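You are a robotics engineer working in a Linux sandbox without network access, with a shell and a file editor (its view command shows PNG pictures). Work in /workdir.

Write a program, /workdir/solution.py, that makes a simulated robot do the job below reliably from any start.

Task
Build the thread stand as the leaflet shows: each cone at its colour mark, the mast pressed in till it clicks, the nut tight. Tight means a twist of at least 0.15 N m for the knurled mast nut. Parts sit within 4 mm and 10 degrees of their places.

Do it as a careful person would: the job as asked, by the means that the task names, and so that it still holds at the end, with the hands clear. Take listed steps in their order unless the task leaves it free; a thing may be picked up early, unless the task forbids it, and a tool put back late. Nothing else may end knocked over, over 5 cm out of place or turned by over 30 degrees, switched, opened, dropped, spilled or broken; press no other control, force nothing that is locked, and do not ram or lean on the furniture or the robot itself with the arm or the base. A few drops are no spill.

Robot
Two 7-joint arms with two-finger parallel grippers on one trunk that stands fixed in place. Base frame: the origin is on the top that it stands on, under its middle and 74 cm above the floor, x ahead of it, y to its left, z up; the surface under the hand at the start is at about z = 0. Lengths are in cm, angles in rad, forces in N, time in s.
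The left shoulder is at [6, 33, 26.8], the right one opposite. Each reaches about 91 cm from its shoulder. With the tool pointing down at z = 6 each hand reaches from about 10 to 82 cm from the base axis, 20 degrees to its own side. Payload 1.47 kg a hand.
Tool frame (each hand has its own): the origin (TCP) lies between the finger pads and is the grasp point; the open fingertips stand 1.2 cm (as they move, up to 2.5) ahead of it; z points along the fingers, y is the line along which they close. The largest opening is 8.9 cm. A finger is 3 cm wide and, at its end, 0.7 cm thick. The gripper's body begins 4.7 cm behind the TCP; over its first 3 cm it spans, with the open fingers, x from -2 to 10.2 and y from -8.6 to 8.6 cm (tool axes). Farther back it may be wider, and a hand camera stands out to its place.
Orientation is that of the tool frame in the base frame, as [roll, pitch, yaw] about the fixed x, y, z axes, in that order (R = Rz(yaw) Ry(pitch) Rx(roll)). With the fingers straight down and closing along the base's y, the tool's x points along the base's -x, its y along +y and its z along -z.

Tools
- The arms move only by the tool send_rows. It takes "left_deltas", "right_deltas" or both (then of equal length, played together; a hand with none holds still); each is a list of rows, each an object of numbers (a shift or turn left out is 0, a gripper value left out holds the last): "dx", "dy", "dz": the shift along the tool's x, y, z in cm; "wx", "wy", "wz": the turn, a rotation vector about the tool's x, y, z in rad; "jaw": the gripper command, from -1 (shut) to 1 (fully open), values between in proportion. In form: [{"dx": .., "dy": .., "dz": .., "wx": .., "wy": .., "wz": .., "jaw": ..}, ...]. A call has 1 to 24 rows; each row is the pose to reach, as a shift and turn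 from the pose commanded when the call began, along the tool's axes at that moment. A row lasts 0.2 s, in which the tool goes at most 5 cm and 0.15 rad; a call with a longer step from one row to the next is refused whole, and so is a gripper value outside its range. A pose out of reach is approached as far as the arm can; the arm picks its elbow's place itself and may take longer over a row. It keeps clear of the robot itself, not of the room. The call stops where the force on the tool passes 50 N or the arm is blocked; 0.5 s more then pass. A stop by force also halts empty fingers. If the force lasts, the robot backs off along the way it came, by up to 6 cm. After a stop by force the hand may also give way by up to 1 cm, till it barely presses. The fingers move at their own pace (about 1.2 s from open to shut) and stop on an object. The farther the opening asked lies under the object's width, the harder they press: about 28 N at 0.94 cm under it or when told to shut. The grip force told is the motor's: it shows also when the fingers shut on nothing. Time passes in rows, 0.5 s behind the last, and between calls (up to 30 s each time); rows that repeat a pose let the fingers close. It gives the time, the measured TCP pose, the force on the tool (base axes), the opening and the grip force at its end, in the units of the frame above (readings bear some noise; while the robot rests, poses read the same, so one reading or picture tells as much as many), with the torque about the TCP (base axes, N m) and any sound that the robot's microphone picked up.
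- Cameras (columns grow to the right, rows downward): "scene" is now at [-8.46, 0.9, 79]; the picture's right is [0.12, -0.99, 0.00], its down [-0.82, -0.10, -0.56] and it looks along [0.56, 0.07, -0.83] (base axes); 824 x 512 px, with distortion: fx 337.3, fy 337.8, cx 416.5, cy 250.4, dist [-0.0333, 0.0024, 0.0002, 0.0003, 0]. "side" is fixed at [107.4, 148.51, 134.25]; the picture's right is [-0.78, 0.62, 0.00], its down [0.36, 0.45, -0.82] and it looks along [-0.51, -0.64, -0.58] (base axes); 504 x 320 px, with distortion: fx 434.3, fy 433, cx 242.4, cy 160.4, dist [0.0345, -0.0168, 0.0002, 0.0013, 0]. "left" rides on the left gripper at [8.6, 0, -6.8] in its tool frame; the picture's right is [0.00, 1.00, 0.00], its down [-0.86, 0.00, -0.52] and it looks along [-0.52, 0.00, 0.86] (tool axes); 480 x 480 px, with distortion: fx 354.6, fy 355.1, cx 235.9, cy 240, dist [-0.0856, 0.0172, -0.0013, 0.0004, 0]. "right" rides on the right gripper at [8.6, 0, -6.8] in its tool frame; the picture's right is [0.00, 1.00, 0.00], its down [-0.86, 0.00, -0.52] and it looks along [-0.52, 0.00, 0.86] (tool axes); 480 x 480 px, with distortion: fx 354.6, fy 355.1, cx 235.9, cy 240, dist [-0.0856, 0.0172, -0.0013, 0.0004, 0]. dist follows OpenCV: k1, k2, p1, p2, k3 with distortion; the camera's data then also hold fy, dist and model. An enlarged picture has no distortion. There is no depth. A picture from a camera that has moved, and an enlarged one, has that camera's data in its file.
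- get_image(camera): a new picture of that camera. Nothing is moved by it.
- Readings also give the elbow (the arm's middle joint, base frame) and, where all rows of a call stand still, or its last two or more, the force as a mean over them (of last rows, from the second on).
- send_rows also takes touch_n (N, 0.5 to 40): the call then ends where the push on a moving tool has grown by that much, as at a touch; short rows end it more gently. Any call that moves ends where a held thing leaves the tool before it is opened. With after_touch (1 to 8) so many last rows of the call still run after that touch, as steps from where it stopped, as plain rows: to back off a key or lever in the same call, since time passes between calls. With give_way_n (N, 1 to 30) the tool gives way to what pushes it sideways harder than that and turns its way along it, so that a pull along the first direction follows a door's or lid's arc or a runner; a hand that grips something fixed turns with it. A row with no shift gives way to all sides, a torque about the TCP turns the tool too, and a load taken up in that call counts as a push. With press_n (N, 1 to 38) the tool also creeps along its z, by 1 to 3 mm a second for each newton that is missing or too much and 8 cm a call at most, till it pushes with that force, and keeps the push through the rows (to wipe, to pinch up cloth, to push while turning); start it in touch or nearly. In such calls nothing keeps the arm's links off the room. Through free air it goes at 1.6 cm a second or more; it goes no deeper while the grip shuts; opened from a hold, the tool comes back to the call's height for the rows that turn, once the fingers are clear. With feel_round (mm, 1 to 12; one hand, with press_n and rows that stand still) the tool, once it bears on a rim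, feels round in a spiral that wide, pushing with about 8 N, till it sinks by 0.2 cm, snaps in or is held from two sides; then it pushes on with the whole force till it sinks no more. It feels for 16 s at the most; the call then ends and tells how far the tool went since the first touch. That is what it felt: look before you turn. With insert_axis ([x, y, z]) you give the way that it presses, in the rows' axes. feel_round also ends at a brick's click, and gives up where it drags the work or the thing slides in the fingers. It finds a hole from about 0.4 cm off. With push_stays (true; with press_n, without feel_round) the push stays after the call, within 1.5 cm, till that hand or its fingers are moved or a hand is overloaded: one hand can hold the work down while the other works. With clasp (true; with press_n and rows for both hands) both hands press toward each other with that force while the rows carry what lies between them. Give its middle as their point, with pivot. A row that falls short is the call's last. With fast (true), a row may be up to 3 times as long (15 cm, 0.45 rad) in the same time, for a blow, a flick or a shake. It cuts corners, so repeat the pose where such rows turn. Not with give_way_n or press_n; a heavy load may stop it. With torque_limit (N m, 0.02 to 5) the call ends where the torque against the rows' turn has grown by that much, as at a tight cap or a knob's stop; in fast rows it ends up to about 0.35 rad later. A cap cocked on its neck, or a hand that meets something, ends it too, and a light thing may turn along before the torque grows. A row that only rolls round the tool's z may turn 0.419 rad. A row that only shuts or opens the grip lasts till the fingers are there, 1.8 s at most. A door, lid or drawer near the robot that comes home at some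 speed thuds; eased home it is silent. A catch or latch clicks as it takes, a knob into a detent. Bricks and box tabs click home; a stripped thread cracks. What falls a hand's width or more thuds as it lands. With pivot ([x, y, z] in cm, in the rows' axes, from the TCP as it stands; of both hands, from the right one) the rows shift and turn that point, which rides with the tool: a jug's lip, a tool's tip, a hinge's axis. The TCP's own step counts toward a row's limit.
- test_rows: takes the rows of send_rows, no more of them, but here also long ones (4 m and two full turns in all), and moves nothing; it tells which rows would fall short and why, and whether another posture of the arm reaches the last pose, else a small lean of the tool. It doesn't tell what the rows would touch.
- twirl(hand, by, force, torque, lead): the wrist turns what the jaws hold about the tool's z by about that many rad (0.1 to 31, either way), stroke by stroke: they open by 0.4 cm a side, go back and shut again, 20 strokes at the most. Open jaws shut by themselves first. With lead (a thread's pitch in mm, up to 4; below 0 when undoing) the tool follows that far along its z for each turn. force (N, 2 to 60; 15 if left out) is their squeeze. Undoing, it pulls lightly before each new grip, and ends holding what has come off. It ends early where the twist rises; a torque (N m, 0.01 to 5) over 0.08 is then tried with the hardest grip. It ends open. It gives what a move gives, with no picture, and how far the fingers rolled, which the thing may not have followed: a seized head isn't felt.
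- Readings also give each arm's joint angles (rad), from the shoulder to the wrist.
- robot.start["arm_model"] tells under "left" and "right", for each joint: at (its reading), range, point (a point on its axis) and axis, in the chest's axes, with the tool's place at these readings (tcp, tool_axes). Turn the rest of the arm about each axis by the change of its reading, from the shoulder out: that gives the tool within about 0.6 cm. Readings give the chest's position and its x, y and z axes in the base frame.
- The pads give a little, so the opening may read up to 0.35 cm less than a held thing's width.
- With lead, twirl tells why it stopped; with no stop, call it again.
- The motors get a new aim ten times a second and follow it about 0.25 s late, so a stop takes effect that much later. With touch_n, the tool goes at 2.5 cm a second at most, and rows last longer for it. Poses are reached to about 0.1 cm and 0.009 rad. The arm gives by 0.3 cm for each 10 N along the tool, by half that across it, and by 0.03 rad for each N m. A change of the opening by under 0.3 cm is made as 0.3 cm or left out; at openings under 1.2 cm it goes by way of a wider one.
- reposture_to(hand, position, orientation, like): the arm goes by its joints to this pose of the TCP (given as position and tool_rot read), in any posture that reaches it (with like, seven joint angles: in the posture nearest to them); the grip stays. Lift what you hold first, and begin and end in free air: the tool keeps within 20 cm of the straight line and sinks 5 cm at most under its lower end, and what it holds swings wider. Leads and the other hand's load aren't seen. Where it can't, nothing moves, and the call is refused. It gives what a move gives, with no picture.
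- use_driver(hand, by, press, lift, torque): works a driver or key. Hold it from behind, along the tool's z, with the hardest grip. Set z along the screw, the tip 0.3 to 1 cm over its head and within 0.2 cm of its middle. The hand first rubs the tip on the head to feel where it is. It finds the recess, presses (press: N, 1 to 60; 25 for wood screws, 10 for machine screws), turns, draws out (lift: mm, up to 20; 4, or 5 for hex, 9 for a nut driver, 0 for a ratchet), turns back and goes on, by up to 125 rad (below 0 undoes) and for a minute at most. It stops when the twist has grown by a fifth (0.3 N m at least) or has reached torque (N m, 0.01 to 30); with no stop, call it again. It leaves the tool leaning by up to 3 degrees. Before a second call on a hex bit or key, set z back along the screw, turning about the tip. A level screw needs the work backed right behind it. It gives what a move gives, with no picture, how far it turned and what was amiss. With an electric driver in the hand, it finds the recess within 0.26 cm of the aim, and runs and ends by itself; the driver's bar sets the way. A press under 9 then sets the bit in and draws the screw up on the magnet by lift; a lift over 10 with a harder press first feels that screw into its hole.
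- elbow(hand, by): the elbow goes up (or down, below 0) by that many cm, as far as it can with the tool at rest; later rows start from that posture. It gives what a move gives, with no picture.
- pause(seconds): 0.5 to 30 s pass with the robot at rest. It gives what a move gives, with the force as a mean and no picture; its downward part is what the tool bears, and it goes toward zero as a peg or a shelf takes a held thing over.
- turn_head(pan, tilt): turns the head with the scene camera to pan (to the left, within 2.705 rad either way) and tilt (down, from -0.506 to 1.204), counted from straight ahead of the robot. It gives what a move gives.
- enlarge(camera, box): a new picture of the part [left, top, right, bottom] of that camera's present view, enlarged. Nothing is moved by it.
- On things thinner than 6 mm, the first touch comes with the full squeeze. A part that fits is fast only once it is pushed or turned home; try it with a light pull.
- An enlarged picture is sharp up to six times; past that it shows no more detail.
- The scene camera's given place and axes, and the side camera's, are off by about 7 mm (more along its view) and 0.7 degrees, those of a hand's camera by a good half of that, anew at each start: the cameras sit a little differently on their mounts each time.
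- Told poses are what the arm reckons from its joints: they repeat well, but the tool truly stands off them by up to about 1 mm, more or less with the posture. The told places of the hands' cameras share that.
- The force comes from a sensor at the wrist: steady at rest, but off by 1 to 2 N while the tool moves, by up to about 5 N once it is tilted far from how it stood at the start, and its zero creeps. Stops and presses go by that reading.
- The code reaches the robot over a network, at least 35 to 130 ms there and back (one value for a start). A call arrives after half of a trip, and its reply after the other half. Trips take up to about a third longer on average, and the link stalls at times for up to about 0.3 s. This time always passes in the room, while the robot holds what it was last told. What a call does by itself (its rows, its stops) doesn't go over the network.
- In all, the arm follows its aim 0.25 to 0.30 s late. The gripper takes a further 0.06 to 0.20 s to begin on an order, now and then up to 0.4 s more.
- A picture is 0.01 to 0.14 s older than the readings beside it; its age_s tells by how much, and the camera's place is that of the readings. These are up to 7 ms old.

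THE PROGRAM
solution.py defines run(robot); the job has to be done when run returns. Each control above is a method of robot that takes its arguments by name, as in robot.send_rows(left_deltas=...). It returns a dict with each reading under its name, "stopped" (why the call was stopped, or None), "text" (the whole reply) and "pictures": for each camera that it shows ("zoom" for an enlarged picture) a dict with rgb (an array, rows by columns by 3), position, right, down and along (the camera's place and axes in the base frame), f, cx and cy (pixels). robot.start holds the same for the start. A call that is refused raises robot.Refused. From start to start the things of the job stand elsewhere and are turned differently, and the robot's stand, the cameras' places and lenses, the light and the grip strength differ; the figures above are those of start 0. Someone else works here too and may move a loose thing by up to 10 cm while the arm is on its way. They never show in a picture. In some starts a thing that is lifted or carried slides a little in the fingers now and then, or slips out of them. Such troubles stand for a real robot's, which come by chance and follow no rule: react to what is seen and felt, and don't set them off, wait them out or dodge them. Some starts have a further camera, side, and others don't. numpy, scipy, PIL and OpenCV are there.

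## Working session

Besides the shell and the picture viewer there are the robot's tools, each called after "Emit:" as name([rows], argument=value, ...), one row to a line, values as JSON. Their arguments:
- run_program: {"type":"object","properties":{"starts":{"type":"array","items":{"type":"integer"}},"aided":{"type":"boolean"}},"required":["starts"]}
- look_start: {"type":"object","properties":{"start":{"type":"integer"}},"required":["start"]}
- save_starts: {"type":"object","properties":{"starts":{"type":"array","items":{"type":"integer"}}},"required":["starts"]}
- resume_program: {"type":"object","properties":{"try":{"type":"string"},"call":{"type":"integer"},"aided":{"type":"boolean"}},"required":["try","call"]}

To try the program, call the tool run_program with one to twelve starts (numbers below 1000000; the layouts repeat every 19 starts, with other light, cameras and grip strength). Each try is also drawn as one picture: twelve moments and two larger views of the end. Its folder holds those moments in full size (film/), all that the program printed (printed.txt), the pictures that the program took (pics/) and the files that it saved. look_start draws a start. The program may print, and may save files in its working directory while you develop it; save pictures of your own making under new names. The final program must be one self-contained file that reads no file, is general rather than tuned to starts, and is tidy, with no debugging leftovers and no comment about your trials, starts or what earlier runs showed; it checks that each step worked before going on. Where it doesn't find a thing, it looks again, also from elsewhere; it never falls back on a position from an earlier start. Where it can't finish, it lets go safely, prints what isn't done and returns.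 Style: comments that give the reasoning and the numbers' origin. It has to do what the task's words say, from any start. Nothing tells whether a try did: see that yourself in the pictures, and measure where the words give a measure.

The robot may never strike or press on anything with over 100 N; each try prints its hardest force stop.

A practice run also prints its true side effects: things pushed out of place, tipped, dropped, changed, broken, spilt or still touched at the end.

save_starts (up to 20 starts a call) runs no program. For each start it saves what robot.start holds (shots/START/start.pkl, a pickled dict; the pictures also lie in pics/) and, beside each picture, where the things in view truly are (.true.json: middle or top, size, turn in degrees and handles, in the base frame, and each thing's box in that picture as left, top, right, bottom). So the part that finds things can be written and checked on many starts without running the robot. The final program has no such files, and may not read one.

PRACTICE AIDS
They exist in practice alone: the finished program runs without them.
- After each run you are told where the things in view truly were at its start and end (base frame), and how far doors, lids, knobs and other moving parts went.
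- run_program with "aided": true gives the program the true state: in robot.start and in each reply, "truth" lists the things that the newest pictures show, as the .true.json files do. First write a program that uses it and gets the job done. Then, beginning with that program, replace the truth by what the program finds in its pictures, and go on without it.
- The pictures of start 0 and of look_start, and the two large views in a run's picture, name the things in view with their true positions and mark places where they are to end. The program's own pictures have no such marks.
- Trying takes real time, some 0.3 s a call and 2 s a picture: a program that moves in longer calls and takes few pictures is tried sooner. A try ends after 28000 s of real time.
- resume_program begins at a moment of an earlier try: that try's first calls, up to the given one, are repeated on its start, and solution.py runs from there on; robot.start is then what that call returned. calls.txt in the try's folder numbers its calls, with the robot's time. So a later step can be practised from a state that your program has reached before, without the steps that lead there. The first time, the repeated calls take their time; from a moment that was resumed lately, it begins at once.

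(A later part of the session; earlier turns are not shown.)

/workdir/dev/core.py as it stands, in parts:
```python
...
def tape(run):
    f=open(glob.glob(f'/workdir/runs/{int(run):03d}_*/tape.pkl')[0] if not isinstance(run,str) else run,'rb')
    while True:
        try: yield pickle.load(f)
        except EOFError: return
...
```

```bash
cd /workdir; cat src/h_track.py; cat dev/x_dev.py dev/build.py
```

```text
# ---------------------------------------------------------------------------
# Keeping track of where things are.
# ---------------------------------------------------------------------------

# Large and colourful parts come first, so that they are known when a small one
# is sought among them.
PARTS = Counter({**dict.fromkeys(CONE_COLOURS, 1), "saucer": 4, "holder": 4, "guide": 1, "mast": 1, "nut": 1, "pin": 4})
# The stated errors of the cameras' places (cm) and axes (rad).
HAND_MOUNT, SCENE_MOUNT = np.repeat([0.4, 0.008], 3), np.array([0.7, 0.7, 1.0, 0.012, 0.012, 0.012])
SWEEP = [np.array([x, y, 2.0]) for y in (0, 26, -26, 52, -52) for x in (56, 38)]      # close-ups that cover the table
SEEN = 0.42            # the edge support that confirms a thing where it is expected
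IN_SIGHT = 0.25        # the share of its edges that a picture has to show to tell anything


def corners(centres, half):
    return (np.reshape(centres, (-1, 1, 3)) + np.array(list(itertools.product((-1, 1), repeat=3))) * half).reshape(-1, 3)


def overview(rig):
    """The table in three enlarged pictures, with both arms out of the way."""
    for hand in rig.hands:
        hand.park()
    return [rig.look("scene", rig.scene_mount, corners((48.5, y, 4), (21.5, 28, 4))) for y in (40, 0, -40)]


def close_ups(hand, targets, half=None):
    """Pictures of a hand's camera from several sides; targets are (place, distance)."""
    hand.other.park()
    views = []
    for target, distance in targets:
        try:
            hand.view_from(np.array(target, float), distance, views)
        except Trouble as trouble:
            print(trouble)
        else:
            views.append(hand.look(None if half is None else corners(target, half)))
            views[-1].blockers += [hand.load] if hand.held else []
    return views


def look_around(rig, place):
    """Three close-ups of a place, by the hand of that side unless it is full."""
    hand = max(rig.hands, key=lambda hand: np.sign(hand.model.shoulder[1]) * place[1] - 25 * bool(hand.held))
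    return close_ups(hand, [((place[0] + ahead, place[1], 2), distance) for ahead, distance in ((0, 38), (-5, 32), (5, 32))])


def calibrate_hand(hand, base):
    """Calibrate a hand's camera on the base, seen from five sides, which gives
    its turn, and on its own open fingers, which give its place. Gives the base
    as this hand finds it, and the pictures."""
    hand.set_opening(FULL_OPENING)
    views = close_ups(hand, [(base.middle, distance) for distance in (35, 26, 35, 26, 30)], (11, 11, 0))
    sightings = [sighting for view in views if (sighting := sight(base, view))]
    if len(sightings) >= 3:
        bare = hand.look()
        bare.balls = None
        fingers = [(bare, Thing("fingers", hand.tool))] * 3
        base = base.at(calibrate(sightings, HAND_MOUNT, [1.5, 1.5, 0, 0.002, 0.002, 0.05], fingers) @ base.pose)
        note("calibrated", hand.name, len(sightings), hand.mount * np.repeat([10, 1000], 3), base.middle, support(fingers[0][1], [bare]), [round(support(base, [v])[0], 2) for v in views], draw=([bare], [fingers[0][1]], []))  #DEV
        if all(support(base, [view])[0] > SURE for view, _, _ in sightings):
            return base, views
    raise Trouble(f"the {hand.name} camera's pictures of the base don't agree")


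def find_base(rig):
    """The base in the overview or, failing that, in close-ups across the table."""
    for place in [None] + SWEEP:
        for base in search("base", overview(rig) if place is None else look_around(rig, place)[:1], []):
            return base.at(shifted(base.pose, -base.pose[2, 3] * UP))
    raise Trouble("the base is nowhere to be seen")


def read_marks(base, views):
    """The colour of the mark at each station."""
    def merit(x, colour):
        middle = Shape(colour, marks=[rectangle((2, 0.6), (x, MARK_Y, BASE_TOP))])
        return colouring(Thing("mark", base.pose, middle), views)

    merits = {(x, colour): merit(x, colour) for x in STATIONS for colour in CONE_COLOURS}
    return max(itertools.permutations(CONE_COLOURS), key=lambda order: sum(merits[pair] for pair in zip(STATIONS, order)))


def survey(rig):
    """Find the leaflet, the base, the boards and the parts, and on the way
    calibrate all three cameras. Gives the base and the order of its marks."""
    if not rig.things:
        first = rig.view("scene", rig.robot.start["pictures"]["scene"], rig.scene_mount)
        leaflet = find_leaflet(first) or find_leaflet(rig.look("scene", rig.scene_mount))
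        if leaflet is None:
            raise Trouble("the leaflet isn't seen, so the arms can't be kept off it")
        rig.things = [leaflet]
        for hand in rig.hands:
            hand.limit_shoulder()
    base = find_base(rig)
    (by_left, from_left), (by_right, from_right) = (calibrate_hand(hand, base) for hand in rig.hands)
    base.pose = between(by_left.pose, by_right.pose, 0.5)
    wide = overview(rig)
    sightings = [sighting for view in wide if (sighting := sight(base, view))]
    if not sightings or np.linalg.norm(by_left.middle - by_right.middle) > 0.5:
        raise Trouble("the cameras don't agree on where the base is")
    calibrate(sightings, SCENE_MOUNT)

    # The boards, as the hands see them, then fix the scene camera far from the base too.
    sightings = [(view, base, base.pose) for view, _, _ in sightings]
    boards, views = [], list(wide)
    for side in (1, -1):
        rough = find_board(wide, side)
        close = look_around(rig, rough.middle if rough else (47, 38 * side))
        board = find_board(close, side) or rough
        views += close
        boards += [board] if board else []
        sightings += [(view, board, rough.pose) for view in wide if rough and support(board, [view])[1] > 0.3]
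    calibrate(sightings, SCENE_MOUNT)
    rig.things += [base] + boards + [thing for board in boards for thing in furnishings(board, views)]
    for kind, count in PARTS.items():
        add_parts(rig, kind, count, views)
    note("survey scene", rig.scene_mount * np.repeat([10, 1000], 3), "missing", missing(rig), draw=(views, rig.things[1:], []))  #DEV
    return base, read_marks(base, from_left + from_right)


def add_parts(rig, kind, count, views, around=None):
    """Seek so many more parts of a kind. Pins are first sought in their cups."""
    for cup in [thing for thing in rig.things if thing.kind == "cup" and kind == "pin"]:
        pin = refine(Thing("pin", cup.pose), views, [0.1, 0.1, 0, 0.02, 0.02, 0], [cup])
        known = any(np.linalg.norm(thing.middle - pin.middle) < 1 for thing in rig.things)
        if count and not known and support(pin, views, hiders(pin, rig.things))[0] > SEEN:
            rig.things.append(pin)
            count -= 1
    if count:
        rig.things += [settled(thing, rig.things) for thing in search(kind, views, rig.things, count, around)]


def confirmed(thing, views, things):
    """Whether the pictures show a thing at its place; None if they can't tell."""
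    others = hiders(thing, things)
    edges, share = support(refine(thing, views, [0.15, 0.15, 0.05, 0.02, 0.02, 0.02], others), views, others)
    note("   confirm", thing.kind, thing.middle, "%.2f %.2f" % (edges, share))  #DEV
    return edges > SEEN if share > IN_SIGHT else None


def follow_stand(stand, views):
    """Find the stand again, up to 12 cm and 40 degrees from where it was."""
    base, guesses = stand[0], []
    view = max(views, key=lambda view: support(base, [view])[1])
    for yaw in np.arange(-0.7, 0.71, 0.05):
        turn = about(base.pose, (0, 0, 0, 0, 0, yaw))
        slid = slide(base.at(turn @ base.pose), view, 12, [thing.at(turn @ thing.pose) for thing in stand[1:]])
        guesses.append(slid.pose)
    scored = []
    for place in guesses + [base.pose]:
        others = [thing.at(place @ inverse(base.pose) @ thing.pose) for thing in stand[1:]]
        fit = refine(base.at(place), [view], [0.3, 0.3, 0, 0, 0, 0.03], others, (0.3, 0.2, 0.1))
        scored.append((support(fit, [view], others)[0], fit.pose))
    edges, place = max(scored, key=lambda pair: pair[0])
    note("follow stand %.2f" % edges, untwist(inverse(base.pose) @ place), draw=([view], [base.at(place)], []))  #DEV
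    if edges < SEEN:
        raise Trouble("the stand is not to be seen where it was, nor near there")
    return place


def missing(rig):
    """The parts that are neither held nor known to be anywhere."""
    return PARTS - Counter(thing.kind for thing in rig.things + [hand.held for hand in rig.hands if hand.held])


def restock(rig, stand, wide, needed):
    """Bring the loose parts up to date: forget those that the overview no
    longer shows, and seek the missing ones from close by. That starts where the
    overview hints at them and goes on to where they were last known. If none of
    the needed kind is left, it ends with a sweep of the whole table."""
    for thing in [thing for thing in rig.things if thing.kind in PARTS and thing not in stand]:
        if confirmed(thing, wide, rig.things) is False:
            rig.forget(thing)
    hints = [thing.middle for kind, count in missing(rig).items() for thing in search(kind, wide, rig.things, count)]
    places, rig.traces = hints + rig.traces, []
    unfitted = PARTS[needed] - sum(thing.kind == needed for thing in stand)
    note("restock", dict(missing(rig)), "hints", hints, "traces", places[len(hints):])  #DEV
    for number, place in enumerate(places + SWEEP):
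        if not missing(rig) or (number >= len(places) and missing(rig)[needed] < max(unfitted, 1)):
            return
        close = look_around(rig, place)
        for kind, count in missing(rig).items():
            add_parts(rig, kind, count, wide + close, np.r_[place[:2], 18])
        note("  looked round", place, "still missing", dict(missing(rig)), draw=(close, [t for t in rig.things if t.kind in PARTS], []))  #DEV


def glance(hand, thing):
    """An enlarged picture of a thing: by the hand's camera if that shows enough
    of it, else by the scene camera; None if neither does."""
    rig = hand.rig
    for camera, mount in ((hand.name, hand.mount), ("scene", rig.scene_mount)):
        view = rig.look(camera, mount, corners(apply(thing.pose, thing.shape.hull), 1.5))
        if support(thing, [view], hiders(thing, rig.things))[1] > IN_SIGHT:
            return view
    return None


def spot(hand, part):
    """A part's pose, fitted anew to one picture, or None if it isn't about
    where it was. What bears the part gives the depth that one picture lacks."""
    things, view = hand.rig.things, glance(hand, part)
    if view is None:
        return part.pose
    others = hiders(part, things)
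    seen = refine(slide(part, view, 0.8, others), [view], [0.3, 0.3, 0.05, 0.04, 0.04, 0.1], others, (0.2, 0.12, 0.08))
    seen = refine(settled(seen, things), [view], [0.3, 0.3, 0, 0, 0, 0.1], others, (0.08, 0.05))
    note("spot", part.kind, seen.middle, seen.middle - part.middle, "sup %.2f %.2f" % support(seen, [view], others), draw=([view], [seen], others))  #DEV
    return seen.pose if support(seen, [view], others)[0] > SEEN else None


def height_above(part, views, things):
    """How far a part stands above its place on the stand, or None if the
    pictures don't show it there."""
    others = hiders(part, things)
    fits = [refine(part.at(shifted(part.pose, rise * UP)), views, [0.1, 0.1, 0.2, 0.02, 0.02, 0.02], others)
            for rise in (0, -0.3, 0.3, 0.6, 0.9)]
    best = max(fits, key=lambda fit: support(fit, views, others)[0] - 0.03 * abs(fit.middle - part.middle)[2])
    note("height", part.kind, best.middle - part.middle, "sup %.2f %.2f" % support(best, views, others), draw=(views, [best], others))  #DEV
    return (best.middle - part.middle)[2] if support(best, views, others)[0] > SEEN else None


def find_slide(hand, views, others):
    """Where the load has got to, if it has slid over the pads by up to 1.5 cm
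    and 20 degrees. Among equals the least slide is taken."""
    load, pads, guesses = hand.load, hand.tool @ pose(1.2 * UP), []
    for angle in np.arange(-9, 10) * 0.04:
        turned = about(pads, (0, 0, 0, 0, angle, 0)) @ load.pose
        shift, score = best_shift([(view, load.at(turned), others) for view in views], 1.5, pads[:3, [0, 2]].T)
        guesses.append((score - 0.05 * np.linalg.norm(shift) - 0.25 * abs(angle), shifted(turned, shift)))
    return max(guesses, key=lambda guess: guess[0])[1]


def gauge(hand, base, target, entry):
    """Measure how the held part sits in the fingers, and where the base is and
    the pin or mast (target) that the part goes on. The hand's camera and the
    scene camera see them from two sides at once, so the errors of the arm and
    of the cameras' places drop out of the distance between them. entry is the
    point where the part goes in or on. Gives the base's pose and that point."""
    rig, load = hand.rig, hand.load
    things = [load, base] + [target] * (target is not base)
    points = np.vstack([corners(entry, 2.5)] + [apply(t.pose, t.shape.hull) for t in things if t is not base])
    views = [hand.look(points), rig.look("scene", rig.scene_mount, points)]
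    others = [hiders(thing, rig.things + [load]) for thing in things]
    pads, eyes = hand.tool @ pose(1.2 * UP), [view.eye for view in views]

    # The unknowns: the load's shift and turn (0 to 5), the stand's (6 to 11),
    # the target's play in its hole (12, 13) and the scene camera's shift.
    sigma = np.r_[0.15, 0.08, 0.15, 0.02, 0.04, 0.01, 0.3, 0.3, 0.08, 0, 0, 0.01, 0.04, 0.04, 0.3, 0.3, 0.3]

    def moves(x):
        whole = about(base.pose, x[6:12])
        return about(pads, x[:6]), whole, shifted(whole, np.r_[x[12:14], 0] * (target is not base))

    def place(x, k):
        camera, i = divmod(k, len(things))
        return shifted(eyes[camera], -camera * x[14:]), moves(x)[i] @ things[i].pose

    x = np.zeros(17)
    x[6:9] = best_shift([(views[0], base, others[1])], 0.6)[0] @ base.pose[:3, :3]
    x[14:] = best_shift([(views[1], thing.at(move @ thing.pose), hidden)
                         for thing, move, hidden in zip(things, moves(x), others)], 0.5, eyes[1][:3, :2].T)[0]
    told = views[1].told
    views[1].told = shifted(told, -x[14:])
    before = load.pose  #DEV
    load.pose = find_slide(hand, views, others[0])
    x = fit_edges([(view, thing, hidden) for view in views for thing, hidden in zip(things, others)], place, sigma,
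                  (0.25, 0.15, 0.1, 0.06, 0.05), x)
    views[1].told = shifted(told, -x[14:])
    found = [thing.at(move @ thing.pose) for thing, move in zip(things, moves(x))]
    note("gauge", load.kind, "load", untwist(inverse(pads) @ found[0].pose @ inverse(before) @ pads) * np.repeat([10, 57.3], 3), "base", x[6:9] * 10, "%.2f" % np.degrees(x[11]), "play", x[12:14] * 10, "scene", x[14:] * 10, "sup", np.ravel([[support(t, [v], h) for t, h in zip(found, others)] for v in views]), draw=(views, found, [t for t in hiders(base, rig.things) if t not in things]))  #DEV
    for thing, hidden in zip(found[:2], others):
        if support(thing, views, hidden)[0] < SEEN:
            raise Trouble(f"the {thing.name} is not where it should be seen")
    hand.held.pose = inverse(hand.tool) @ found[0].pose
    return found[1].pose, apply(moves(x)[2], entry)
import pickle, time, base64, os
np.set_printoptions(precision=2,suppress=True,linewidth=250,legacy='1.25')
LOGF=open('log.txt','w',buffering=1); CALLS=[0]; NOTES=[0]; DRAW=True
def crop(view,things,others=(),size=480,label=''):
    k=size/view.rgb.shape[0]; A=np.array([[k,0,.5*k-.5],[0,k,.5*k-.5]]); w=int(view.rgb.shape[1]*k)
    if len(things)<6: A[0,2]-=(w-size)/2; w=size
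    im=cv2.warpAffine(view.rgb[...,::-1].astype(np.uint8),A,(w,size),flags=cv2.INTER_CUBIC)
    for t in things:
        if not view.inside(view.project(apply(t.pose,t.shape.hull))).any(): continue
        e=view.edges(t,[o for o in hiders(t,list(things)+list(others)) if np.linalg.norm(o.middle-t.middle)<o.shape.radius+t.shape.radius+3])
        for p in view.project(apply(t.pose,e[:,:3]))@A[:,:2].T+A[:,2]: cv2.circle(im,tuple((p*16).round().astype(int)),12 if len(things)<6 else 8,(255,255,0),-1,cv2.LINE_AA,4)
    cv2.putText(im,str(label),(3,16),0,0.55,(0,0,255),2); return im
def note(*a,draw=None):
    if draw:
        NOTES[0]+=1; a+=(f'[n{NOTES[0]}]',)
        for i,v in enumerate(draw[0] if DRAW else ()): cv2.imwrite(f'n{NOTES[0]:03d}_{i}.jpg',crop(v,draw[1],draw[2],label=f'{NOTES[0]} {a[0]}'),[1,88])
    print(*a,file=LOGF)
def packed(r):
    r=dict(r); r['pictures']={c:dict(p,rgb=cv2.imencode('.png',np.asarray(p['rgb'],np.uint8))[1].tobytes()) for c,p in (r.get('pictures') or {}).items()}; return r
class Taped:
    def __init__(s,robot):
        s.robot=robot; s.start=robot.start; s.Refused=robot.Refused; s.f=open('tape.pkl','wb'); s.put('start',{},packed(robot.start))
    def put(s,*e): pickle.dump(e,s.f); s.f.flush()
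    def __getattr__(s,name):
        def call(**k):
            s.n=s.__dict__.get('n',0)+1
            if s.n>2500 or time.process_time()>2500 or time.time()-T0>4500: note('CALL CAP'); os._exit(3)
            try: r=getattr(s.robot,name)(**k)
            except s.Refused as e: s.put(name,k,str(e)); note('   REFUSED',name,e); raise
            s.put(name,k,packed(r)); CALLS[0]+=1
            if name not in ('pause','enlarge','get_image','reposture_to') or r.get('stopped') or r.get('heard'):
                h=k.get('hand') or ('left' if 'left_deltas' in k else 'right'); rows=k.get(h+'_deltas',[{}]); A=np.array
                extra=[l for l in r['text'].split('\n') if not l.startswith(('left_','right_','time_s','chest','head pan','stopped','right joints allow','left joints allow'))]
                note('   #%d %.1fs'%(CALLS[0],r['time_s']),h[0],name[:5],len(rows),A(list(rows[-1].values())[:3]),{a:b for a,b in k.items() if not a.endswith('deltas') and a not in('hand','like','position','orientation','insert_axis')} or '','p',A(r[h+'_position']),'F',A(r[h+'_wrist_force']),'w',r[h+'_gripper_width'],r[h+'_grip_force'],(r.get('stopped') or '').replace('the force on the tool changed by as much as was asked; the commanded pose now lies on the row\'s line, as far along as the tool got','TOUCH'),*extra)
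            return r
        return call
T0=time.time()
def plain(x): return x.tolist() if isinstance(x,np.ndarray) else x
def state_of(job):
    rig=job.rig; st=rig.robot.start
    return dict(start={'arm_model':st['arm_model'],'chest position':plain(st['chest position']),'pictures':{c:{k:(list(v.shape) if k=='rgb' else plain(v)) for k,v in p.items()} for c,p in st['pictures'].items()}},
        hands=[dict(mount=h.mount.tolist(),camera=h.camera.tolist(),limits=h.model.limits.tolist(),held=h.held and (h.held.kind,h.held.pose.tolist()),aim=h.aim.tolist(),plain=dict(held_width=float(h.held_width),free_height=float(h.free_height))) for h in rig.hands],scene=rig.scene_mount.tolist(),
        things=[(t.kind,t.pose.tolist()) for t in rig.things],stand=[rig.things.index(t) for t in job.stand],calls=CALLS[0],time=rig.last['time_s'],
        job={k:v for k,v in vars(job).items() if type(v) in (int,bool,float)},rig=dict(sounds=rig.sounds,at_rest=rig.at_rest),traces=[plain(t) for t in rig.traces])
def checkpoint(job,name):
    job.rig.robot.put('state',name,state_of(job)); note('== checkpoint',name,'call',CALLS[0],'t',job.rig.last['time_s'],'cpu %.0f'%time.process_time(),'real %.0f'%(time.time()-T0))
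def restored(robot,S):
    st=dict(robot.start); st.update(S['start']); st['pictures']={c:dict(p,rgb=np.zeros(p['rgb'],np.uint8)) for c,p in S['start']['pictures'].items()}; robot.start=st
    job=Job(robot); rig=job.rig; rig.scene_mount[:]=S['scene']; CALLS[0]=S['calls']; rig.at_rest=False
    for h,s in zip(rig.hands,S['hands']):
        h.mount[:]=s['mount']; h.camera=np.array(s['camera']); h.model.limits=np.array(s['limits']); h.held=s['held'] and Thing(s['held'][0],np.array(s['held'][1]))
        vars(h).update(s.get('plain',{})); h.aim=np.array(s.get('aim',h.aim))
    rig.things=[Thing(k,twist(untwist(np.array(p)))) for k,p in S['things']]; job.stand=[rig.things[i] for i in S['stand']]
    vars(job).update(S.get('job',{})); vars(rig).update(S.get('rig',{})); rig.traces=[np.array(t) for t in S.get('traces',[])]
    return job
def begin(robot):
    robot=Taped(robot)
    return restored(robot,STATE) if STATE else Job(robot)
def ending(job):
    r=job.rig.robot.get_image(camera='scene')
    if job.stand: note('END base',job.stand[0].middle,'sounds',job.rig.sounds)
def run(robot):
    job=begin(robot); job.build(); job.finish(); checkpoint(job,'end')
import glob,sys,pickle,re
# usage: build.py [--from RUN NAME] [dev/experiment.py ...]  -> solution.py ; no args = final build
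args=sys.argv[1:]; state=None
def tape(run):
    f=open(glob.glob(f'/workdir/runs/{int(run):03d}_*/tape.pkl')[0],'rb')
    while True:
        try: yield pickle.load(f)
        except EOFError: return
if args[:1]==['--from']:
    state=[e[2] for e in tape(args[1]) if e[:2]==('state',args[2])][-1]; print('resume at call',state['calls'],'time',state['time']); args=args[3:]
text=''.join(open(f).read() for f in sorted(glob.glob('/workdir/src/*.py')))
if args: text+=f"\n\nSTATE={state!r}\n"+"".join("\n\n"+open(f).read() for f in ["/workdir/dev/x_dev.py"]+[a for a in args if a!="dev"])
else: text=re.sub(r'.*#DEV\n','',text)
open('/workdir/solution.py','w').write(text)
compile(text,'solution.py','exec')
print(text.count('\n'),'lines')
```

```bash
cd /workdir; grep -v "^   #\|aim reset\|confirm" runs/017_*/log.txt | cut -c1-220 | head -230
```

```text
== checkpoint 0l1 call 0 t 0.0 cpu 1 real 0
calibrated left 5 [-3.32 -1.36 -5.11 -2.93  5.84  6.05] [52.01 -4.71  1.9 ] (0.9689917833079593, 0.9807692307692307) [0.96, 0.93, 0.94, 0.97, 0.93] [n1]
calibrated right 5 [ 4.45  1.06 -2.5   6.28  3.14  1.72] [52.16 -4.76  1.9 ] (0.875796026266529, 0.9807692307692307) [0.94, 0.94, 0.96, 0.94, 0.96] [n2]
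survey scene [-7.03 -0.1   0.17  0.87 -0.44 -3.77] missing Counter() [n3]
== checkpoint 1f1 call 70 t 101.4 cpu 41 real 132
plan pin [ 39.9  -47.75   5.7 ] right cost 0.5 direct [0.   0.   8.39 0.   3.14 0.  ]
spot pin [ 39.86 -47.67   5.7 ] [-0.04  0.09  0.  ] sup 0.69 0.86 [n4]
grip 1.0 for 1.0 off [ 0.03 -0.33  0.14]
gauge pin load [-0.11 -0.04  0.05  0.04 -0.49  0.  ] base [ 0.74 -0.21 -0.07] 0.10 play [0. 0.] scene [-0.32 -0.25 -0.04] sup [0.82 0.64 0.96 0.19 0.66 0.63 0.96 0.85] [n5]
gauge pin load [-0.1  -0.04 -0.18 -0.06  0.06 -0.  ] base [-0.2   0.25 -0.06] -0.00 play [0. 0.] scene [-0.27 -0.3   0.27] sup [0.78 0.64 0.96 0.17 0.5  0.62 0.94 0.67] [n6]
   miss mm [-0.24  0.09] [-0.24  0.09]
   lowered to 0.84 for 0.79 [-0.3  0.5  1.1]
height pin [ 0.03 -0.03  0.02] sup 0.83 0.82 [n7]
== checkpoint 2f1 call 96 t 172.1 cpu 44 real 194
plan pin [ 39.7  -41.36   5.7 ] right cost 0.5 direct [0.   0.   8.39 0.   3.14 0.  ]
spot pin [ 39.7  -41.28   5.7 ] [-0.    0.08  0.  ] sup 0.68 0.86 [n8]
grip 1.0 for 1.0 off [-0.29  0.26 -0.16]
gauge pin load [ 0.2  -0.07 -0.19  0.02 -0.37 -0.  ] base [ 0.28 -0.48  0.06] 0.01 play [0. 0.] scene [-0.59 -0.1  -0.28] sup [0.84 0.64 0.95 0.45 0.63 0.6  0.96 0.85] [n9]
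gauge pin load [-0.13 -0.09 -0.14  0.04  0.14 -0.  ] base [-0.37  0.28 -0.04] 0.01 play [0. 0.] scene [-0.24 -0.12  0.  ] sup [0.78 0.6  0.95 0.33 0.47 0.6  0.94 0.8 ] [n10]
   miss mm [ 0.33 -0.45] [ 0.33 -0.45]
   lowered to 0.84 for 0.79 [-0.3  0.1  0.8]
height pin [ 0.03  0.01 -0.03] sup 0.82 0.82 [n11]
== checkpoint 3f1 call 122 t 213.6 cpu 48 real 241
plan pin [ 39.54 -34.95   5.7 ] right cost 0.4 direct [0.   0.   8.39 0.   3.14 0.  ]
spot pin [ 39.56 -34.87   5.7 ] [0.02 0.08 0.  ] sup 0.65 0.84 [n12]
grip 1.0 for 1.0 off [ 0.19 -0.29  0.04]
gauge pin load [ 0.28 -0.2  -0.89 -0.09 -0.34  0.  ] base [ 0.28 -0.43 -0.08] 0.02 play [0. 0.] scene [ 0.34  0.09 -1.08] sup [0.76 0.58 0.95 0.69 0.6  0.61 0.97 0.63] [n13]
gauge pin load [ 0.05  0.01 -0.22  0.03  0.08 -0.  ] base [-0.1   0.18 -0.09] -0.01 play [0. 0.] scene [-0.1  -0.07 -0.38] sup [0.77 0.63 0.95 0.38 0.55 0.6  0.95 0.67] [n14]
   miss mm [-0.53 -0.57] [-0.53 -0.57]
   lowered to 1.82 for 0.81 [-0.4  0.4  0. ]
   felt to 0.80 [-0.7  0.6  1. ]
height pin [ 0.   -0.01  0.02] sup 0.82 0.83 [n15]
== checkpoint 4f1 call 148 t 252.3 cpu 50 real 283
plan pin [ 39.36 -28.53   5.7 ] right cost 0.4 direct [0.   0.   8.39 0.   3.14 0.  ]
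spot pin [ 39.39 -28.47   5.7 ] [0.03 0.05 0.  ] sup 0.78 0.84 [n16]
grip 1.0 for 1.0 off [ 0.3  -0.35 -0.46]
gauge pin load [ 0.07 -0.2  -0.16 -0.02 -0.44 -0.  ] base [-0.09 -0.42 -0.33] 0.04 play [0. 0.] scene [ 0.15  0.26 -0.74] sup [0.75 0.63 0.93 0.68 0.56 0.63 0.96 0.32] [n17]
gauge pin load [ 0.12 -0.19 -0.39  0.08  0.11  0.  ] base [0.3  0.01 0.12] -0.01 play [0. 0.] scene [ 0.36  0.27 -1.41] sup [0.77 0.59 0.95 0.47 0.59 0.64 0.94 0.59] [n18]
   miss mm [-0.41  0.03] [-0.41  0.03]
   lowered to 1.82 for 0.81 [-0.4  0.2  0.6]
   felt to 0.72 [-3.5 -2.6  6.9]
height pin [-0.01  0.02 -0.17] sup 0.82 0.83 [n19]
== checkpoint 5f1 call 174 t 308.4 cpu 53 real 353
plan saucer [ 51.23 -38.04   1.8 ] right cost 2.3 direct [0.   0.   2.43 0.   3.14 0.  ]
spot saucer [ 51.22 -38.01   1.8 ] [-0.01  0.03 -0.  ] sup 0.92 1.00 [n20]
grip 5.16 for 5.2 off [-0.3   0.17 -0.07]
gauge saucer load [-0.06 -0.14 -0.16 -0.15 -0.1  -0.  ] base [-0.16  0.33 -0.26] -0.05 play [0.15 0.13] scene [-0.24  0.07 -0.12] sup [0.75 0.95 0.96 0.1  0.8  0.72 0.73 0.84 0.94 0.75 0.76 0.82] [n21]
   miss mm [0.11 0.48] [0.11 0.48]
   lowered to 3.17 for 3.39 [-0.2  0.7  0.7]
height saucer [0.03 0.01 0.03] sup 0.89 0.74 [n22]
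== checkpoint 6f1 call 197 t 351.5 cpu 56 real 403
plan saucer [ 61.32 -48.86   1.8 ] right cost 2.3 direct [0.   0.   2.43 0.   3.14 0.  ]
spot saucer [ 61.26 -48.86   1.8 ] [-0.06 -0.01  0.  ] sup 0.90 1.00 [n23]
grip 5.2 for 5.2 off [-0.41 -0.45 -0.07]
gauge saucer load [ 0.25  0.01 -0.16  0.08 -0.09  0.  ] base [-0.17  0.2  -0.14] 0.01 play [-0.02  0.32] scene [-0.18 -0.05 -0.18] sup [0.77 0.96 0.97 0.15 0.82 0.71 0.73 0.83 0.95 0.66 0.76 0.82] [n24]
   miss mm [ 0.54 -0.1 ] [ 0.54 -0.1 ]
   lowered to 3.08 for 3.39 [-0.2  0.2  0.2]
height saucer [-0.01  0.04  0.02] sup 0.88 0.73 [n25]
== checkpoint 7f1 call 221 t 394.6 cpu 60 real 453
plan saucer [ 55.28 -28.22   1.8 ] right cost 2.1 direct [0.   0.   2.43 0.   3.14 0.  ]
spot saucer [ 55.29 -28.2    1.8 ] [ 0.01  0.02 -0.  ] sup 0.91 1.00 [n26]
grip 5.16 for 5.2 off [ 0.21 -0.19  0.13]
gauge saucer load [-0.08 -0.09 -0.02 -0.04 -0.19  0.  ] base [ 0.07 -0.36 -0.28] -0.00 play [0.19 0.27] scene [ 0.41  0.29 -0.87] sup [0.76 0.95 0.95 0.31 0.8  0.77 0.72 0.85 0.95 0.57 0.74 0.82] [n27]
   miss mm [0.02 0.29] [0.02 0.29]
   lowered to 3.11 for 3.41 [0.  0.5 0.6]
height saucer [ 0.03  0.01 -0.  ] sup 0.90 0.65 [n28]
== checkpoint 8f1 call 244 t 435.8 cpu 63 real 498
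plan saucer [ 64.32 -29.98   1.8 ] right cost 2.2 direct [0.   0.   2.43 0.   3.14 0.  ]
spot saucer [ 64.34 -29.98   1.8 ] [ 0.02 -0.    0.  ] sup 0.92 1.00 [n29]
grip 5.2 for 5.2 off [ 0.12  0.4  -0.27]
gauge saucer load [ 0.09 -0.2  -0.03 -0.16 -0.28  0.  ] base [-0.3  -0.09 -0.6 ] 0.04 play [0.09 0.19] scene [ 0.69  0.45 -0.61] sup [0.76 0.95 0.93 0.15 0.82 0.74 0.76 0.85 0.95 0.27 0.73 0.82] [n30]
   miss mm [-0.65  2.04] [ 0.35 -0.16]
   lowered to 3.07 for 3.41 [0.1 0.5 0.3]
height saucer [-0.    0.04 -0.03] sup 0.86 0.63 [n31]
== checkpoint 9f1 call 268 t 478.5 cpu 66 real 544
plan holder [ 45.12 -26.19   2.9 ] right cost 0.8 direct [-0.7   0.    3.6   0.    3.14  0.  ]
spot holder [ 45.13 -26.14   2.9 ] [ 0.01  0.05 -0.  ] sup 0.96 1.00 [n32]
grip 2.2 for 2.12 off [ 0.11 -0.39  0.13]
gauge holder load [-0.04 -0.02 -0.   -0.05 -0.12  0.01] base [ 0.3   0.69 -0.18] -0.07 play [0.2  0.06] scene [-0.07 -0.22  0.08] sup [0.85 0.76 0.96 0.06 0.68 0.81 0.91 0.8  0.92 0.58 0.64 0.81] [n33]
   miss mm [ 0.01 -0.79] [0.31 0.21]
   lowered to 2.87 for 3.16 [-0.6  0.6  0.8]
height holder [0.09 0.05 0.2 ] sup 0.92 0.84 [n34]
== checkpoint 10f1 call 292 t 520.2 cpu 69 real 588
plan holder [ 35.75 -28.14   2.94] left cost 0.8 direct [0.7  0.   3.6  0.   3.14 0.  ]
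spot holder [ 35.64 -28.06   2.92] [-0.11  0.07 -0.01] sup 0.96 1.00 [n35]
grip 2.2 for 2.12 off [ 0.37 -0.42  0.38]
gauge holder load [-0.69  0.04  0.67 -0.08 -0.09  0.  ] base [-1.47  0.64 -0.42] -0.02 play [0.05 0.29] scene [ 1.97  0.04 -0.24] sup [0.88 0.78 0.93 0.07 0.7  0.78 0.9  0.66 0.95 0.56 0.68 0.8 ] [n36]
   miss mm [-0.07 -0.18] [-0.07 -0.18]
   lowered to 2.46 for 2.76 [-0.6 -0.6 -0.1]
height holder [-0.01  0.05  0.01] sup 0.90 0.58 [n37]
== checkpoint 11f1 call 317 t 564.3 cpu 72 real 632
plan holder [ 48.92 -54.03   1.05] right cost 3.5 direct [ 2.09  0.    2.26 -0.   -1.83 -0.  ]
spot holder [ 48.89 -54.01   1.04] [-0.03  0.01 -0.01] sup 0.87 1.00 [n38]
grip 2.36 for 2.24 off [0.08 0.35 0.12]
gauge holder load [ 0.05  0.43 -0.38  0.74  0.39  0.78] base [ 0.96 -0.12 -0.36] -0.08 play [ 0.16 -0.02] scene [-0.11  0.15 -0.11] sup [0.9  0.79 0.97 0.03 0.61 0.64 0.73 0.67 0.   0.   0.   0.  ] [n39]
   miss mm [-0.21 -0.25] [-0.21 -0.25]
   lowered to 3.38 for 3.68 [-0.5  0.4  1. ]
height holder [ 0.03 -0.    0.05] sup 0.91 0.74 [n40]
== checkpoint 12f1 call 344 t 616.3 cpu 81 real 691
plan holder [ 31.89 -43.61   1.08] right cost 4.7 direct [ 2.01  0.    2.31 -0.   -1.83 -0.  ]
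spot holder [ 31.87 -43.58   1.04] [-0.02  0.04 -0.04] sup 0.89 1.00 [n41]
grip 2.36 for 2.2800000000000002 off [-0.07  0.4   0.07]
gauge holder load [ 0.48  0.1  -0.72  0.3   0.49  0.2 ] base [ 0.25 -1.41 -0.74] 0.10 play [0.25 0.24] scene [ 0.13  0.57 -0.21] sup [0.87 0.81 0.99 0.   0.67 0.67 0.88 0.76 0.95 0.28 0.63 0.81] [n42]
   miss mm [-0.36 -0.17] [-0.36 -0.17]
   lowered to 3.44 for 3.68 [0.4 1.1 1.3]
height holder [0.06 0.01 0.07] sup 0.90 0.80 [n43]
== checkpoint 13f1 call 371 t 672.5 cpu 90 real 759
plan red [33.98 26.94  5.3 ] left cost 0.7 direct [0.   0.   6.21 0.   3.14 0.  ]
spot red [33.97 26.86  5.3 ] [-0.   -0.08  0.  ] sup 0.88 1.00 [n44]
grip 3.72 for 3.72 off [ 0.16 -0.02 -0.54]
gauge red load [-0.39  0.04 -0.06 -0.06  0.07 -0.  ] base [-1.08  1.73 -0.35] -0.01 play [0.32 0.1 ] scene [ 1.02 -0.21  0.76] sup [0.81 0.92 0.96 0.07 0.62 0.18 0.73 0.79 0.93 0.55 0.65 0.44] [n45]
   miss mm [-0.33 -0.23] [-0.33 -0.23]
   lowered to 2.44 for 2.36 [ 0.1 -0.6  0.4]
height red [ 0.05  0.08 -0.06] sup 0.83 0.85 [n46]
== checkpoint 14f1 call 397 t 721.5 cpu 94 real 819
plan yellow [37.33 19.48  5.3 ] left cost 0.4 direct [0.   0.   6.21 0.   3.14 0.  ]
spot yellow [37.32 19.46  5.3 ] [-0.02 -0.02  0.  ] sup 0.84 1.00 [n47]
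grip 3.68 for 3.72 off [-0.06 -0.    0.16]
gauge yellow load [-0.28 -0.16  0.33 -0.25  0.24 -0.11] base [-0.31  0.05 -0.44] -0.03 play [0.17 0.22] scene [ 2.37 -0.03 -0.38] sup [0.81 0.92 0.93 0.16 0.61 0.16 0.78 0.84 0.93 0.5  0.68 0.43] [n48]
   miss mm [-0.22  0.11] [-0.22  0.11]
   lowered to 2.44 for 2.36 [-0.3 -0.7  0.7]
height yellow [ 0.02  0.05 -0.05] sup 0.86 0.87 [n49]
== checkpoint 15f1 call 420 t 764.6 cpu 97 real 870
plan teal [43.06 35.7   5.3 ] left cost 0.4 direct [0.   0.   6.21 0.   3.14 0.  ]
spot teal [43.03 35.62  5.3 ] [-0.02 -0.08  0.  ] sup 0.86 1.00 [n50]
grip 3.76 for 3.72 off [ 0.06  0.1  -0.14]
gauge teal load [-0.64 -0.09  0.39  0.04  0.09 -0.  ] base [-0.03 -0.21 -0.35] -0.18 play [-0.01  0.18] scene [1.95 0.42 0.06] sup [0.81 0.95 0.93 0.37 0.59 0.18 0.82 0.89 0.93 0.33 0.69 0.58] [n51]
   miss mm [0.22 0.59] [0.22 0.59]
   lowered to 2.41 for 2.38 [ 0.2 -0.3  0.5]
height teal [-0.04  0.05 -0.05] sup 0.80 0.89 [n52]
== checkpoint 16f1 call 443 t 805.0 cpu 100 real 919
plan pink [45.63 25.3   5.3 ] left cost 0.4 direct [0.   0.   6.21 0.   3.14 0.  ]
spot pink [45.65 25.28  5.3 ] [ 0.01 -0.01  0.  ] sup 0.83 1.00 [n53]
grip 3.72 for 3.72 off [-0.17  0.07 -0.14]
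gauge pink load [-0.49  0.03  0.22 -0.04  0.15 -0.  ] base [ 0.22 -0.21 -0.13] -0.08 play [-0.12  0.12] scene [ 1.34  0.78 -0.02] sup [0.79 0.94 0.91 0.3  0.66 0.16 0.8  0.89 0.93 0.15 0.69 0.58] [n54]
   miss mm [-0.24  0.85] [ 0.26 -0.85]
   lowered to 2.38 for 2.38 [-0.4 -0.7  0.9]
height pink [0.03 0.08 0.05] sup 0.83 0.88 [n55]
== checkpoint 17f1 call 467 t 845.7 cpu 102 real 972
plan mast [52.46 26.52  2.92] left cost 2.1 direct [ 0.    1.43 13.32  1.58 -1.58  0.91]
spot mast [52.43 26.6   2.95] [-0.02  0.09  0.03] sup 0.89 0.81 [n56]
grip 1.8 for 1.8 off [ 0.35 -0.15  0.17]
   REFUSED reposture_to it found no way there; nothing moved
!! TROUBLE reposture_to was refused: it found no way there; nothing moved
follow stand 0.84 [ 0.11 -0.04 -0.    0.   -0.    0.  ] [n57]
restock {} hints [] traces []
== checkpoint 17f2 call 482 t 870.3 cpu 108 real 1003
   REFUSED reposture_to it found no way there; nothing moved
!! TROUBLE reposture_to was refused: it found no way there; nothing moved
follow stand 0.83 [-0. -0.  0.  0. -0.  0.] [n58]
restock {} hints [] traces []
== checkpoint 17f3 call 488 t 880.6 cpu 112 real 1020
   REFUSED reposture_to it found no way there; nothing moved
!! TROUBLE reposture_to was refused: it found no way there; nothing moved
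follow stand 0.83 [-0.  0.  0.  0. -0.  0.] [n59]
restock {} hints [] traces []
== checkpoint 17f4 call 494 t 890.9 cpu 117 real 1037
!! TROUBLE the part had to be set down for a new grasp
follow stand 0.84 [-0.   -0.01 -0.   -0.    0.   -0.  ] [n60]
restock {} hints [] traces []
== checkpoint 17f5 call 508 t 922.5 cpu 121 real 1074
plan mast [ 52.5  -37.    10.57] right cost 0.7 direct [ 0.    0.   15.59  0.    3.14  0.  ]
spot mast [ 52.82 -37.04  10.58] [ 0.32 -0.04  0.  ] sup 0.79 1.00 [n61]
grip 1.0 for 1.0 off [ 0.33 -0.34 -0.16]
gauge mast load [ 0.69 -0.01  1.02  0.02 -0.09  0.28] base [ 0.36 -0.29 -0.55] 0.09 play [0. 0.] scene [ 0.34 -0.08 -0.26] sup [0.63 0.74 0.88 0.49 0.81 0.59 0.87 0.36] [n62]
gauge mast load [ 0.17 -0.05 -0.67 -0.02 -0.34  0.1 ] base [-0.07 -0.15 -0.12] 0.01 play [0. 0.] scene [ 0.73  0.08 -1.07] sup [0.66 0.74 0.95 0.38 0.74 0.57 0.87 0.29] [n63]
   miss mm [0.25 0.49] [0.25 0.49]
   lowered to 0.84 for 0.80 [0.4 0.2 1.8]
height mast [ 0.02 -0.01 -0.02] sup 0.79 0.90 [n64]
== checkpoint 18p1 call 535 t 969.2 cpu 125 real 1134
spot mast [51.9  -4.3  10.17] [ 0.04  0.04 -0.  ] sup 0.77 0.87 [n65]
grip 1.0 for 1.0 off [ 0.21 -0.09 -0.35]
pressed [-7.4 -4.9 24.3] 'snap' True
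== checkpoint 18f1 call 561 t 1000.2 cpu 125 real 1212
plan guide [58.17 26.51  2.9 ] left cost 1.1 direct [0.   0.   2.   0.   3.14 0.  ]
spot guide [58.16 26.48  2.9 ] [-0.01 -0.03 -0.  ] sup 0.86 0.85 [n66]
grip 2.2 for 2.2 off [-0.13 -0.01 -0.06]
gauge guide load [-0.01 -0.26  0.16 -0.24 -0.04 -0.07] base [-1.19  0.97 -0.31] -0.19 play [0.03 0.05] scene [1.1  0.11 0.36] sup [0.78 0.57 0.92 0.09 0.54 0.69 0.82 0.64 0.85 0.25 0.64 0.87] [n67]
   miss mm [-0.2   0.31] [-0.2   0.31]
   lowered to 17.35 for 17.30 [-0.5 -0.2  1.1]
height guide [-0.    0.04  0.05] sup 0.79 0.83 [n68]
== checkpoint 19f1 call 587 t 1046.8 cpu 127 real 1264
plan nut [43.88 11.28  1.29] left cost 2.7 direct [-1.64  0.    2.36  0.    1.83  0.  ]
spot nut [43.91 11.29  1.28] [ 0.03  0.01 -0.  ] sup 0.59 1.00 [n69]
grip 2.52 for 2.56 off [ 0.31  0.29 -0.35]
gauge nut load [-0.13 -0.02  0.1   0.02  0.76  0.05] base [-0.46 -0.02 -0.1 ] 0.12 play [-0.09 -0.17] scene [ 2.52  0.27 -0.98] sup [0.7  0.78 0.   0.   0.48 0.22 0.56 0.5  0.85 0.27 0.7  0.51] [n70]
   miss mm [-0.25  0.38] [-0.25  0.38]
   lowered to 18.85 for 18.90 [ 0.6  0.3 -0.1]
height nut [0.04 0.07 0.09] sup 0.64 1.00 [n71]
== checkpoint 20t1 call 613 t 1089.2 cpu 132 real 1322
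spot nut [51.79 -4.33 19.89] [ 0.13  0.02 -0.01] sup 0.67 1.00 [n72]
grip 2.52 for 2.56 off [0.19 0.09 0.5 ]
height nut [0.08 0.03 0.08] sup 0.59 1.00 [n73]
nut rolled 34.82 True 0.0753148077444088
== checkpoint end call 632 t 1263.8 cpu 133 real 1741
```

```bash
cd /workdir; cat dev/core.py | head -70; cat > dev/t_ref.py <<'E'
import sys; sys.path.insert(0,'/workdir/dev')
from core import *
last=None
for i,e in enumerate(tape(17)):
    if e[0]=='state': print('state',e[1]) if e[1][:2]=='17' else None; continue
    if isinstance(e[2],str):
        print('REFUSED from',last['left_joint angles'],last['left_position'],last['left_tool_rot'],'\n   to',np.round(e[1]['like'],3),np.round(e[1]['position'],2),np.round(e[1]['orientation'],3),' right',last['right_position'],last['right_joint angles'])
    else:
        if 'left_joint angles' in e[2]: last=e[2]
        if e[0]=='reposture_to' and 845<e[2]['time_s']<925: print('  ok',e[1]['hand'],np.round(e[1]['like'],2),e[2][e[1]['hand']+'_joint angles'],np.round(e[1]['position'],1))
print(next(iter(tape(17)))[2]['arm_model']['left']['range'])
E
OMP_NUM_THREADS=1 python3 dev/t_ref.py
```

```text
import glob,pickle,time,json,sys,os
for _f in sorted(glob.glob('/workdir/src/*.py')): exec(compile(open(_f).read(),_f,'exec'))
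np.set_printoptions(precision=2,suppress=True,linewidth=170)
def overlay(view,things,k=1.0,label='',dots=True):
    im=cv2.resize(view.rgb[...,::-1].astype(np.uint8),None,fx=k,fy=k,interpolation=cv2.INTER_CUBIC if k>1 else cv2.INTER_AREA)
    for t in things:
        e=view.edges(t,[o for o in things if o is not t and np.linalg.norm(o.middle-t.middle)<15])
        for p in (view.project(apply(t.pose,e[:,:3]))+.5)*k-.5: cv2.circle(im,tuple((p*16).round().astype(int)),10,(255,255,0),-1,cv2.LINE_AA,4)
    cv2.putText(im,str(label),(3,16),0,0.55,(0,0,255),2); return im
def sheet(ims,cols,name='/workdir/tmp/m.jpg'):
    h=max(i.shape[0] for i in ims); w=max(i.shape[1] for i in ims); rows=-(-len(ims)//cols); out=np.zeros((rows*h,cols*w,3),np.uint8)
    for n,i in enumerate(ims): out[n//cols*h:n//cols*h+i.shape[0],n%cols*w:n%cols*w+i.shape[1]]=i
    cv2.imwrite(name,out,[1,90])
def start(st): return pickle.load(open(f'/workdir/shots/{st}/start.pkl','rb'))
def truth(st): return json.load(open(f'/workdir/shots/{st%19}/pics/000_scene.true.json'))['things']
class FakeRobot:
    """kinematic stand-in for planning tests"""
    class Refused(Exception): pass
    def __init__(s,st): s.start=start(st); s.state=dict(s.start); s.n=0
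    def reposture_to(s,hand,position,orientation,like):
        s.n+=1; s.state=dict(s.state); s.state.update({hand+'_position':position,hand+'_tool_rot':orientation,hand+'_joint angles':like,'stopped':None}); return s.state
    def pause(s,seconds): return s.state
def find_leaflet_dev(view):
    c=[slide(Thing('leaflet', pose((27,0,.3), spin(2,yaw)@spin(2,np.pi/2)@spin(0,-0.53))),view,9) for yaw in np.arange(-.24,.241,.02)]
    t=max(c,key=lambda t:support(t,[view])[0]); return refine(t,[view],[1,1,0,0,0,.03],reaches=(.6,.4,.3))
def rundir(run,st): return f'/workdir/runs/{run:03d}_start{st}'
def load_views(run,st):
    log=pickle.load(open(rundir(run,st)+'/views.pkl','rb')); mounts={c:np.zeros(6) for c in ('scene','left','right')}; out=[]
    for e in log:
        p=dict(e['picture']); p['rgb']=cv2.imdecode(p['rgb'],1)
        v=View(p,mounts[e['camera']],[],e['balls']); v.camera,v.tag,v.last=e['camera'],e['tag'],e['last']; out.append(v)
    return out,mounts
def tool_of(v,name=None):
    n=name or v.camera; return pose(v.last[n+'_position'],Rotation.from_euler('xyz',v.last[n+'_tool_rot']).as_matrix())
def survey_run(st): return 7 if st in (0,9) else 8 if st<=10 else 9
NOM=pose((8.65,0,-6.73),spin(1,-np.arcsin(.5164))@spin(2,np.pi/2))
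def survey(st):
    V,M=load_views(survey_run(st),st)
    for v in V:
        if v.camera!='scene': v.told[:3,3]=tool_of(v)[:3,3]+v.told[:3,:3]@NOM[:3,:3].T@NOM[:3,3]
    return V,M
def crop(view,things,centre,half,size=400,label='',dots=True):
    c=view.project(np.array(centre,float)); h=half*view.scale(np.array(centre,float)); k=size/(2*h)
    A=np.array([[k,0,size/2-k*c[0]],[0,k,size/2-k*c[1]]]); im=cv2.warpAffine(view.rgb[...,::-1].astype(np.uint8),A,(size,size),flags=cv2.INTER_CUBIC)
    for t in things:
        e=view.edges(t,[o for o in things if o is not t and np.linalg.norm(o.middle-t.middle)<15])
        for p in view.project(apply(t.pose,e[:,:3]))@A[:,:2].T+A[:,2]: cv2.circle(im,tuple((p*16).round().astype(int)),12,(255,255,0),-1,cv2.LINE_AA,4)
    cv2.putText(im,str(label),(3,16),0,0.55,(0,0,255),2); return im
KIND={'thread stand base':'base','spool pin':'pin','white cone saucer':'saucer','black cone holder':'holder','red thread cone':'red','yellow thread cone':'yellow','teal thread cone':'teal'}
def calibrated(st):
    V,M=survey(st); c=pickle.load(open('/workdir/dev/cal.pkl','rb'))[st]
    for k in M: M[k][:]=c['M'][k]
    return V,[Thing(k,p) for k,p in c['things']]
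def found(st):
    V,M=survey(st); c=pickle.load(open(f'/workdir/tmp/found{st}.pkl','rb'))
    for k in M: M[k][:]=c['M'][k]
    T=[Thing(k,p) for k,p in c['things']]
    for v in V: v.blockers=[T[0]]
    return V,M,T
def tape(run):
    f=open(glob.glob(f'/workdir/runs/{int(run):03d}_*/tape.pkl')[0] if not isinstance(run,str) else run,'rb')
    while True:
        try: yield pickle.load(f)
        except EOFError: return
def note(*a,draw=None): pass
state 17f1
  ok left [ 0.32  0.15 -0.5   2.14  0.68  1.08  1.05] [0.304, 0.159, -0.485, 2.135, 0.682, 1.082, 1.049] [52.3 30.5 15.4]
  ok left [ 0.64 -0.06 -0.55  1.93 -0.28  0.1   0.75] [0.499, -0.054, -0.407, 1.93, -0.227, 0.101, 0.707] [70.1 26.4 50.1]
REFUSED from [0.499, -0.054, -0.407, 1.93, -0.227, 0.101, 0.707] [70.07, 26.37, 50.18] [2.314, -0.941, 0.855] 
   to [ 0.78  0.21 -0.47  2.24 -1.2  -0.67  0.83] [50.92 -3.12 25.81] [-3.14 -1.05 -1.  ]  right [26.0, -59.92, 35.97] [0.244, -0.782, -0.745, 2.082, -0.501, 1.672, -1.96]
  ok left [ 0.25 -0.78 -0.75  2.08 -0.5   1.67  0.39] [0.199, -0.747, -0.733, 2.08, -0.469, 1.655, 0.36] [26. 60. 36.]
state 17f2
  ok left [ 0.37 -0.28 -0.47  2.17 -0.83  0.51  0.57] [0.412, -0.283, -0.506, 2.162, -0.84, 0.529, 0.576] [60.5 43.3 39.4]
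REFUSED from [0.412, -0.283, -0.506, 2.162, -0.84, 0.529, 0.576] [60.47, 43.39, 39.5] [-2.766, -0.794, -0.035] 
   to [ 0.55  0.19 -0.21  2.25 -1.19 -0.63  0.79] [51.02 -3.1  25.81] [-3.14 -1.05 -0.99]  right [26.0, -59.92, 35.97] [0.244, -0.782, -0.745, 2.082, -0.501, 1.672, -1.96]
  ok left [ 0.25 -0.78 -0.75  2.08 -0.5   1.67  0.39] [0.202, -0.75, -0.731, 2.08, -0.476, 1.656, 0.361] [26. 60. 36.]
state 17f3
  ok left [ 0.37 -0.28 -0.47  2.17 -0.83  0.51  0.57] [0.393, -0.284, -0.49, 2.168, -0.829, 0.517, 0.567] [60.5 43.2 39.5]
REFUSED from [0.393, -0.284, -0.49, 2.168, -0.829, 0.517, 0.567] [60.44, 43.28, 39.45] [-2.768, -0.798, -0.04] 
   to [ 0.55  0.19 -0.21  2.25 -1.19 -0.63  0.79] [51.02 -3.1  25.81] [-3.14 -1.05 -0.99]  right [25.99, -59.94, 35.97] [0.244, -0.782, -0.745, 2.082, -0.501, 1.672, -1.962]
  ok left [ 0.25 -0.78 -0.75  2.08 -0.5   1.67  0.39] [0.199, -0.747, -0.73, 2.082, -0.471, 1.653, 0.36] [26. 60. 36.]
state 17f4
  ok left [ 0.48  0.07 -0.26  1.56  0.24  1.12 -0.52] [0.496, 0.073, -0.278, 1.555, 0.248, 1.127, -0.524] [61.9 15.3 42.1]
  ok left [ 0.76  0.89  0.22  1.04  0.96  0.58 -1.4 ] [0.775, 0.88, 0.192, 1.049, 0.976, 0.585, -1.405] [ 52.5 -35.6  25.8]
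  ok left [ 0.51  0.06 -0.28  1.56  0.24  1.13 -1.29] [0.475, 0.058, -0.239, 1.557, 0.237, 1.131, -1.292] [61.3 15.  42.8]
  ok left [ 0.25 -0.78 -0.75  2.08 -0.5   1.67 -1.18] [0.234, -0.766, -0.744, 2.077, -0.489, 1.669, -1.187] [26. 60. 36.]
state 17f5
[[-3.05433, 3.05433], [-2.02458, 2.05949], [-3.05433, 3.05433], [-0.05236, 3.15905], [-3.05433, 3.05433], [-1.65806, 3.10669], [-3.05433, 3.05433]]
```

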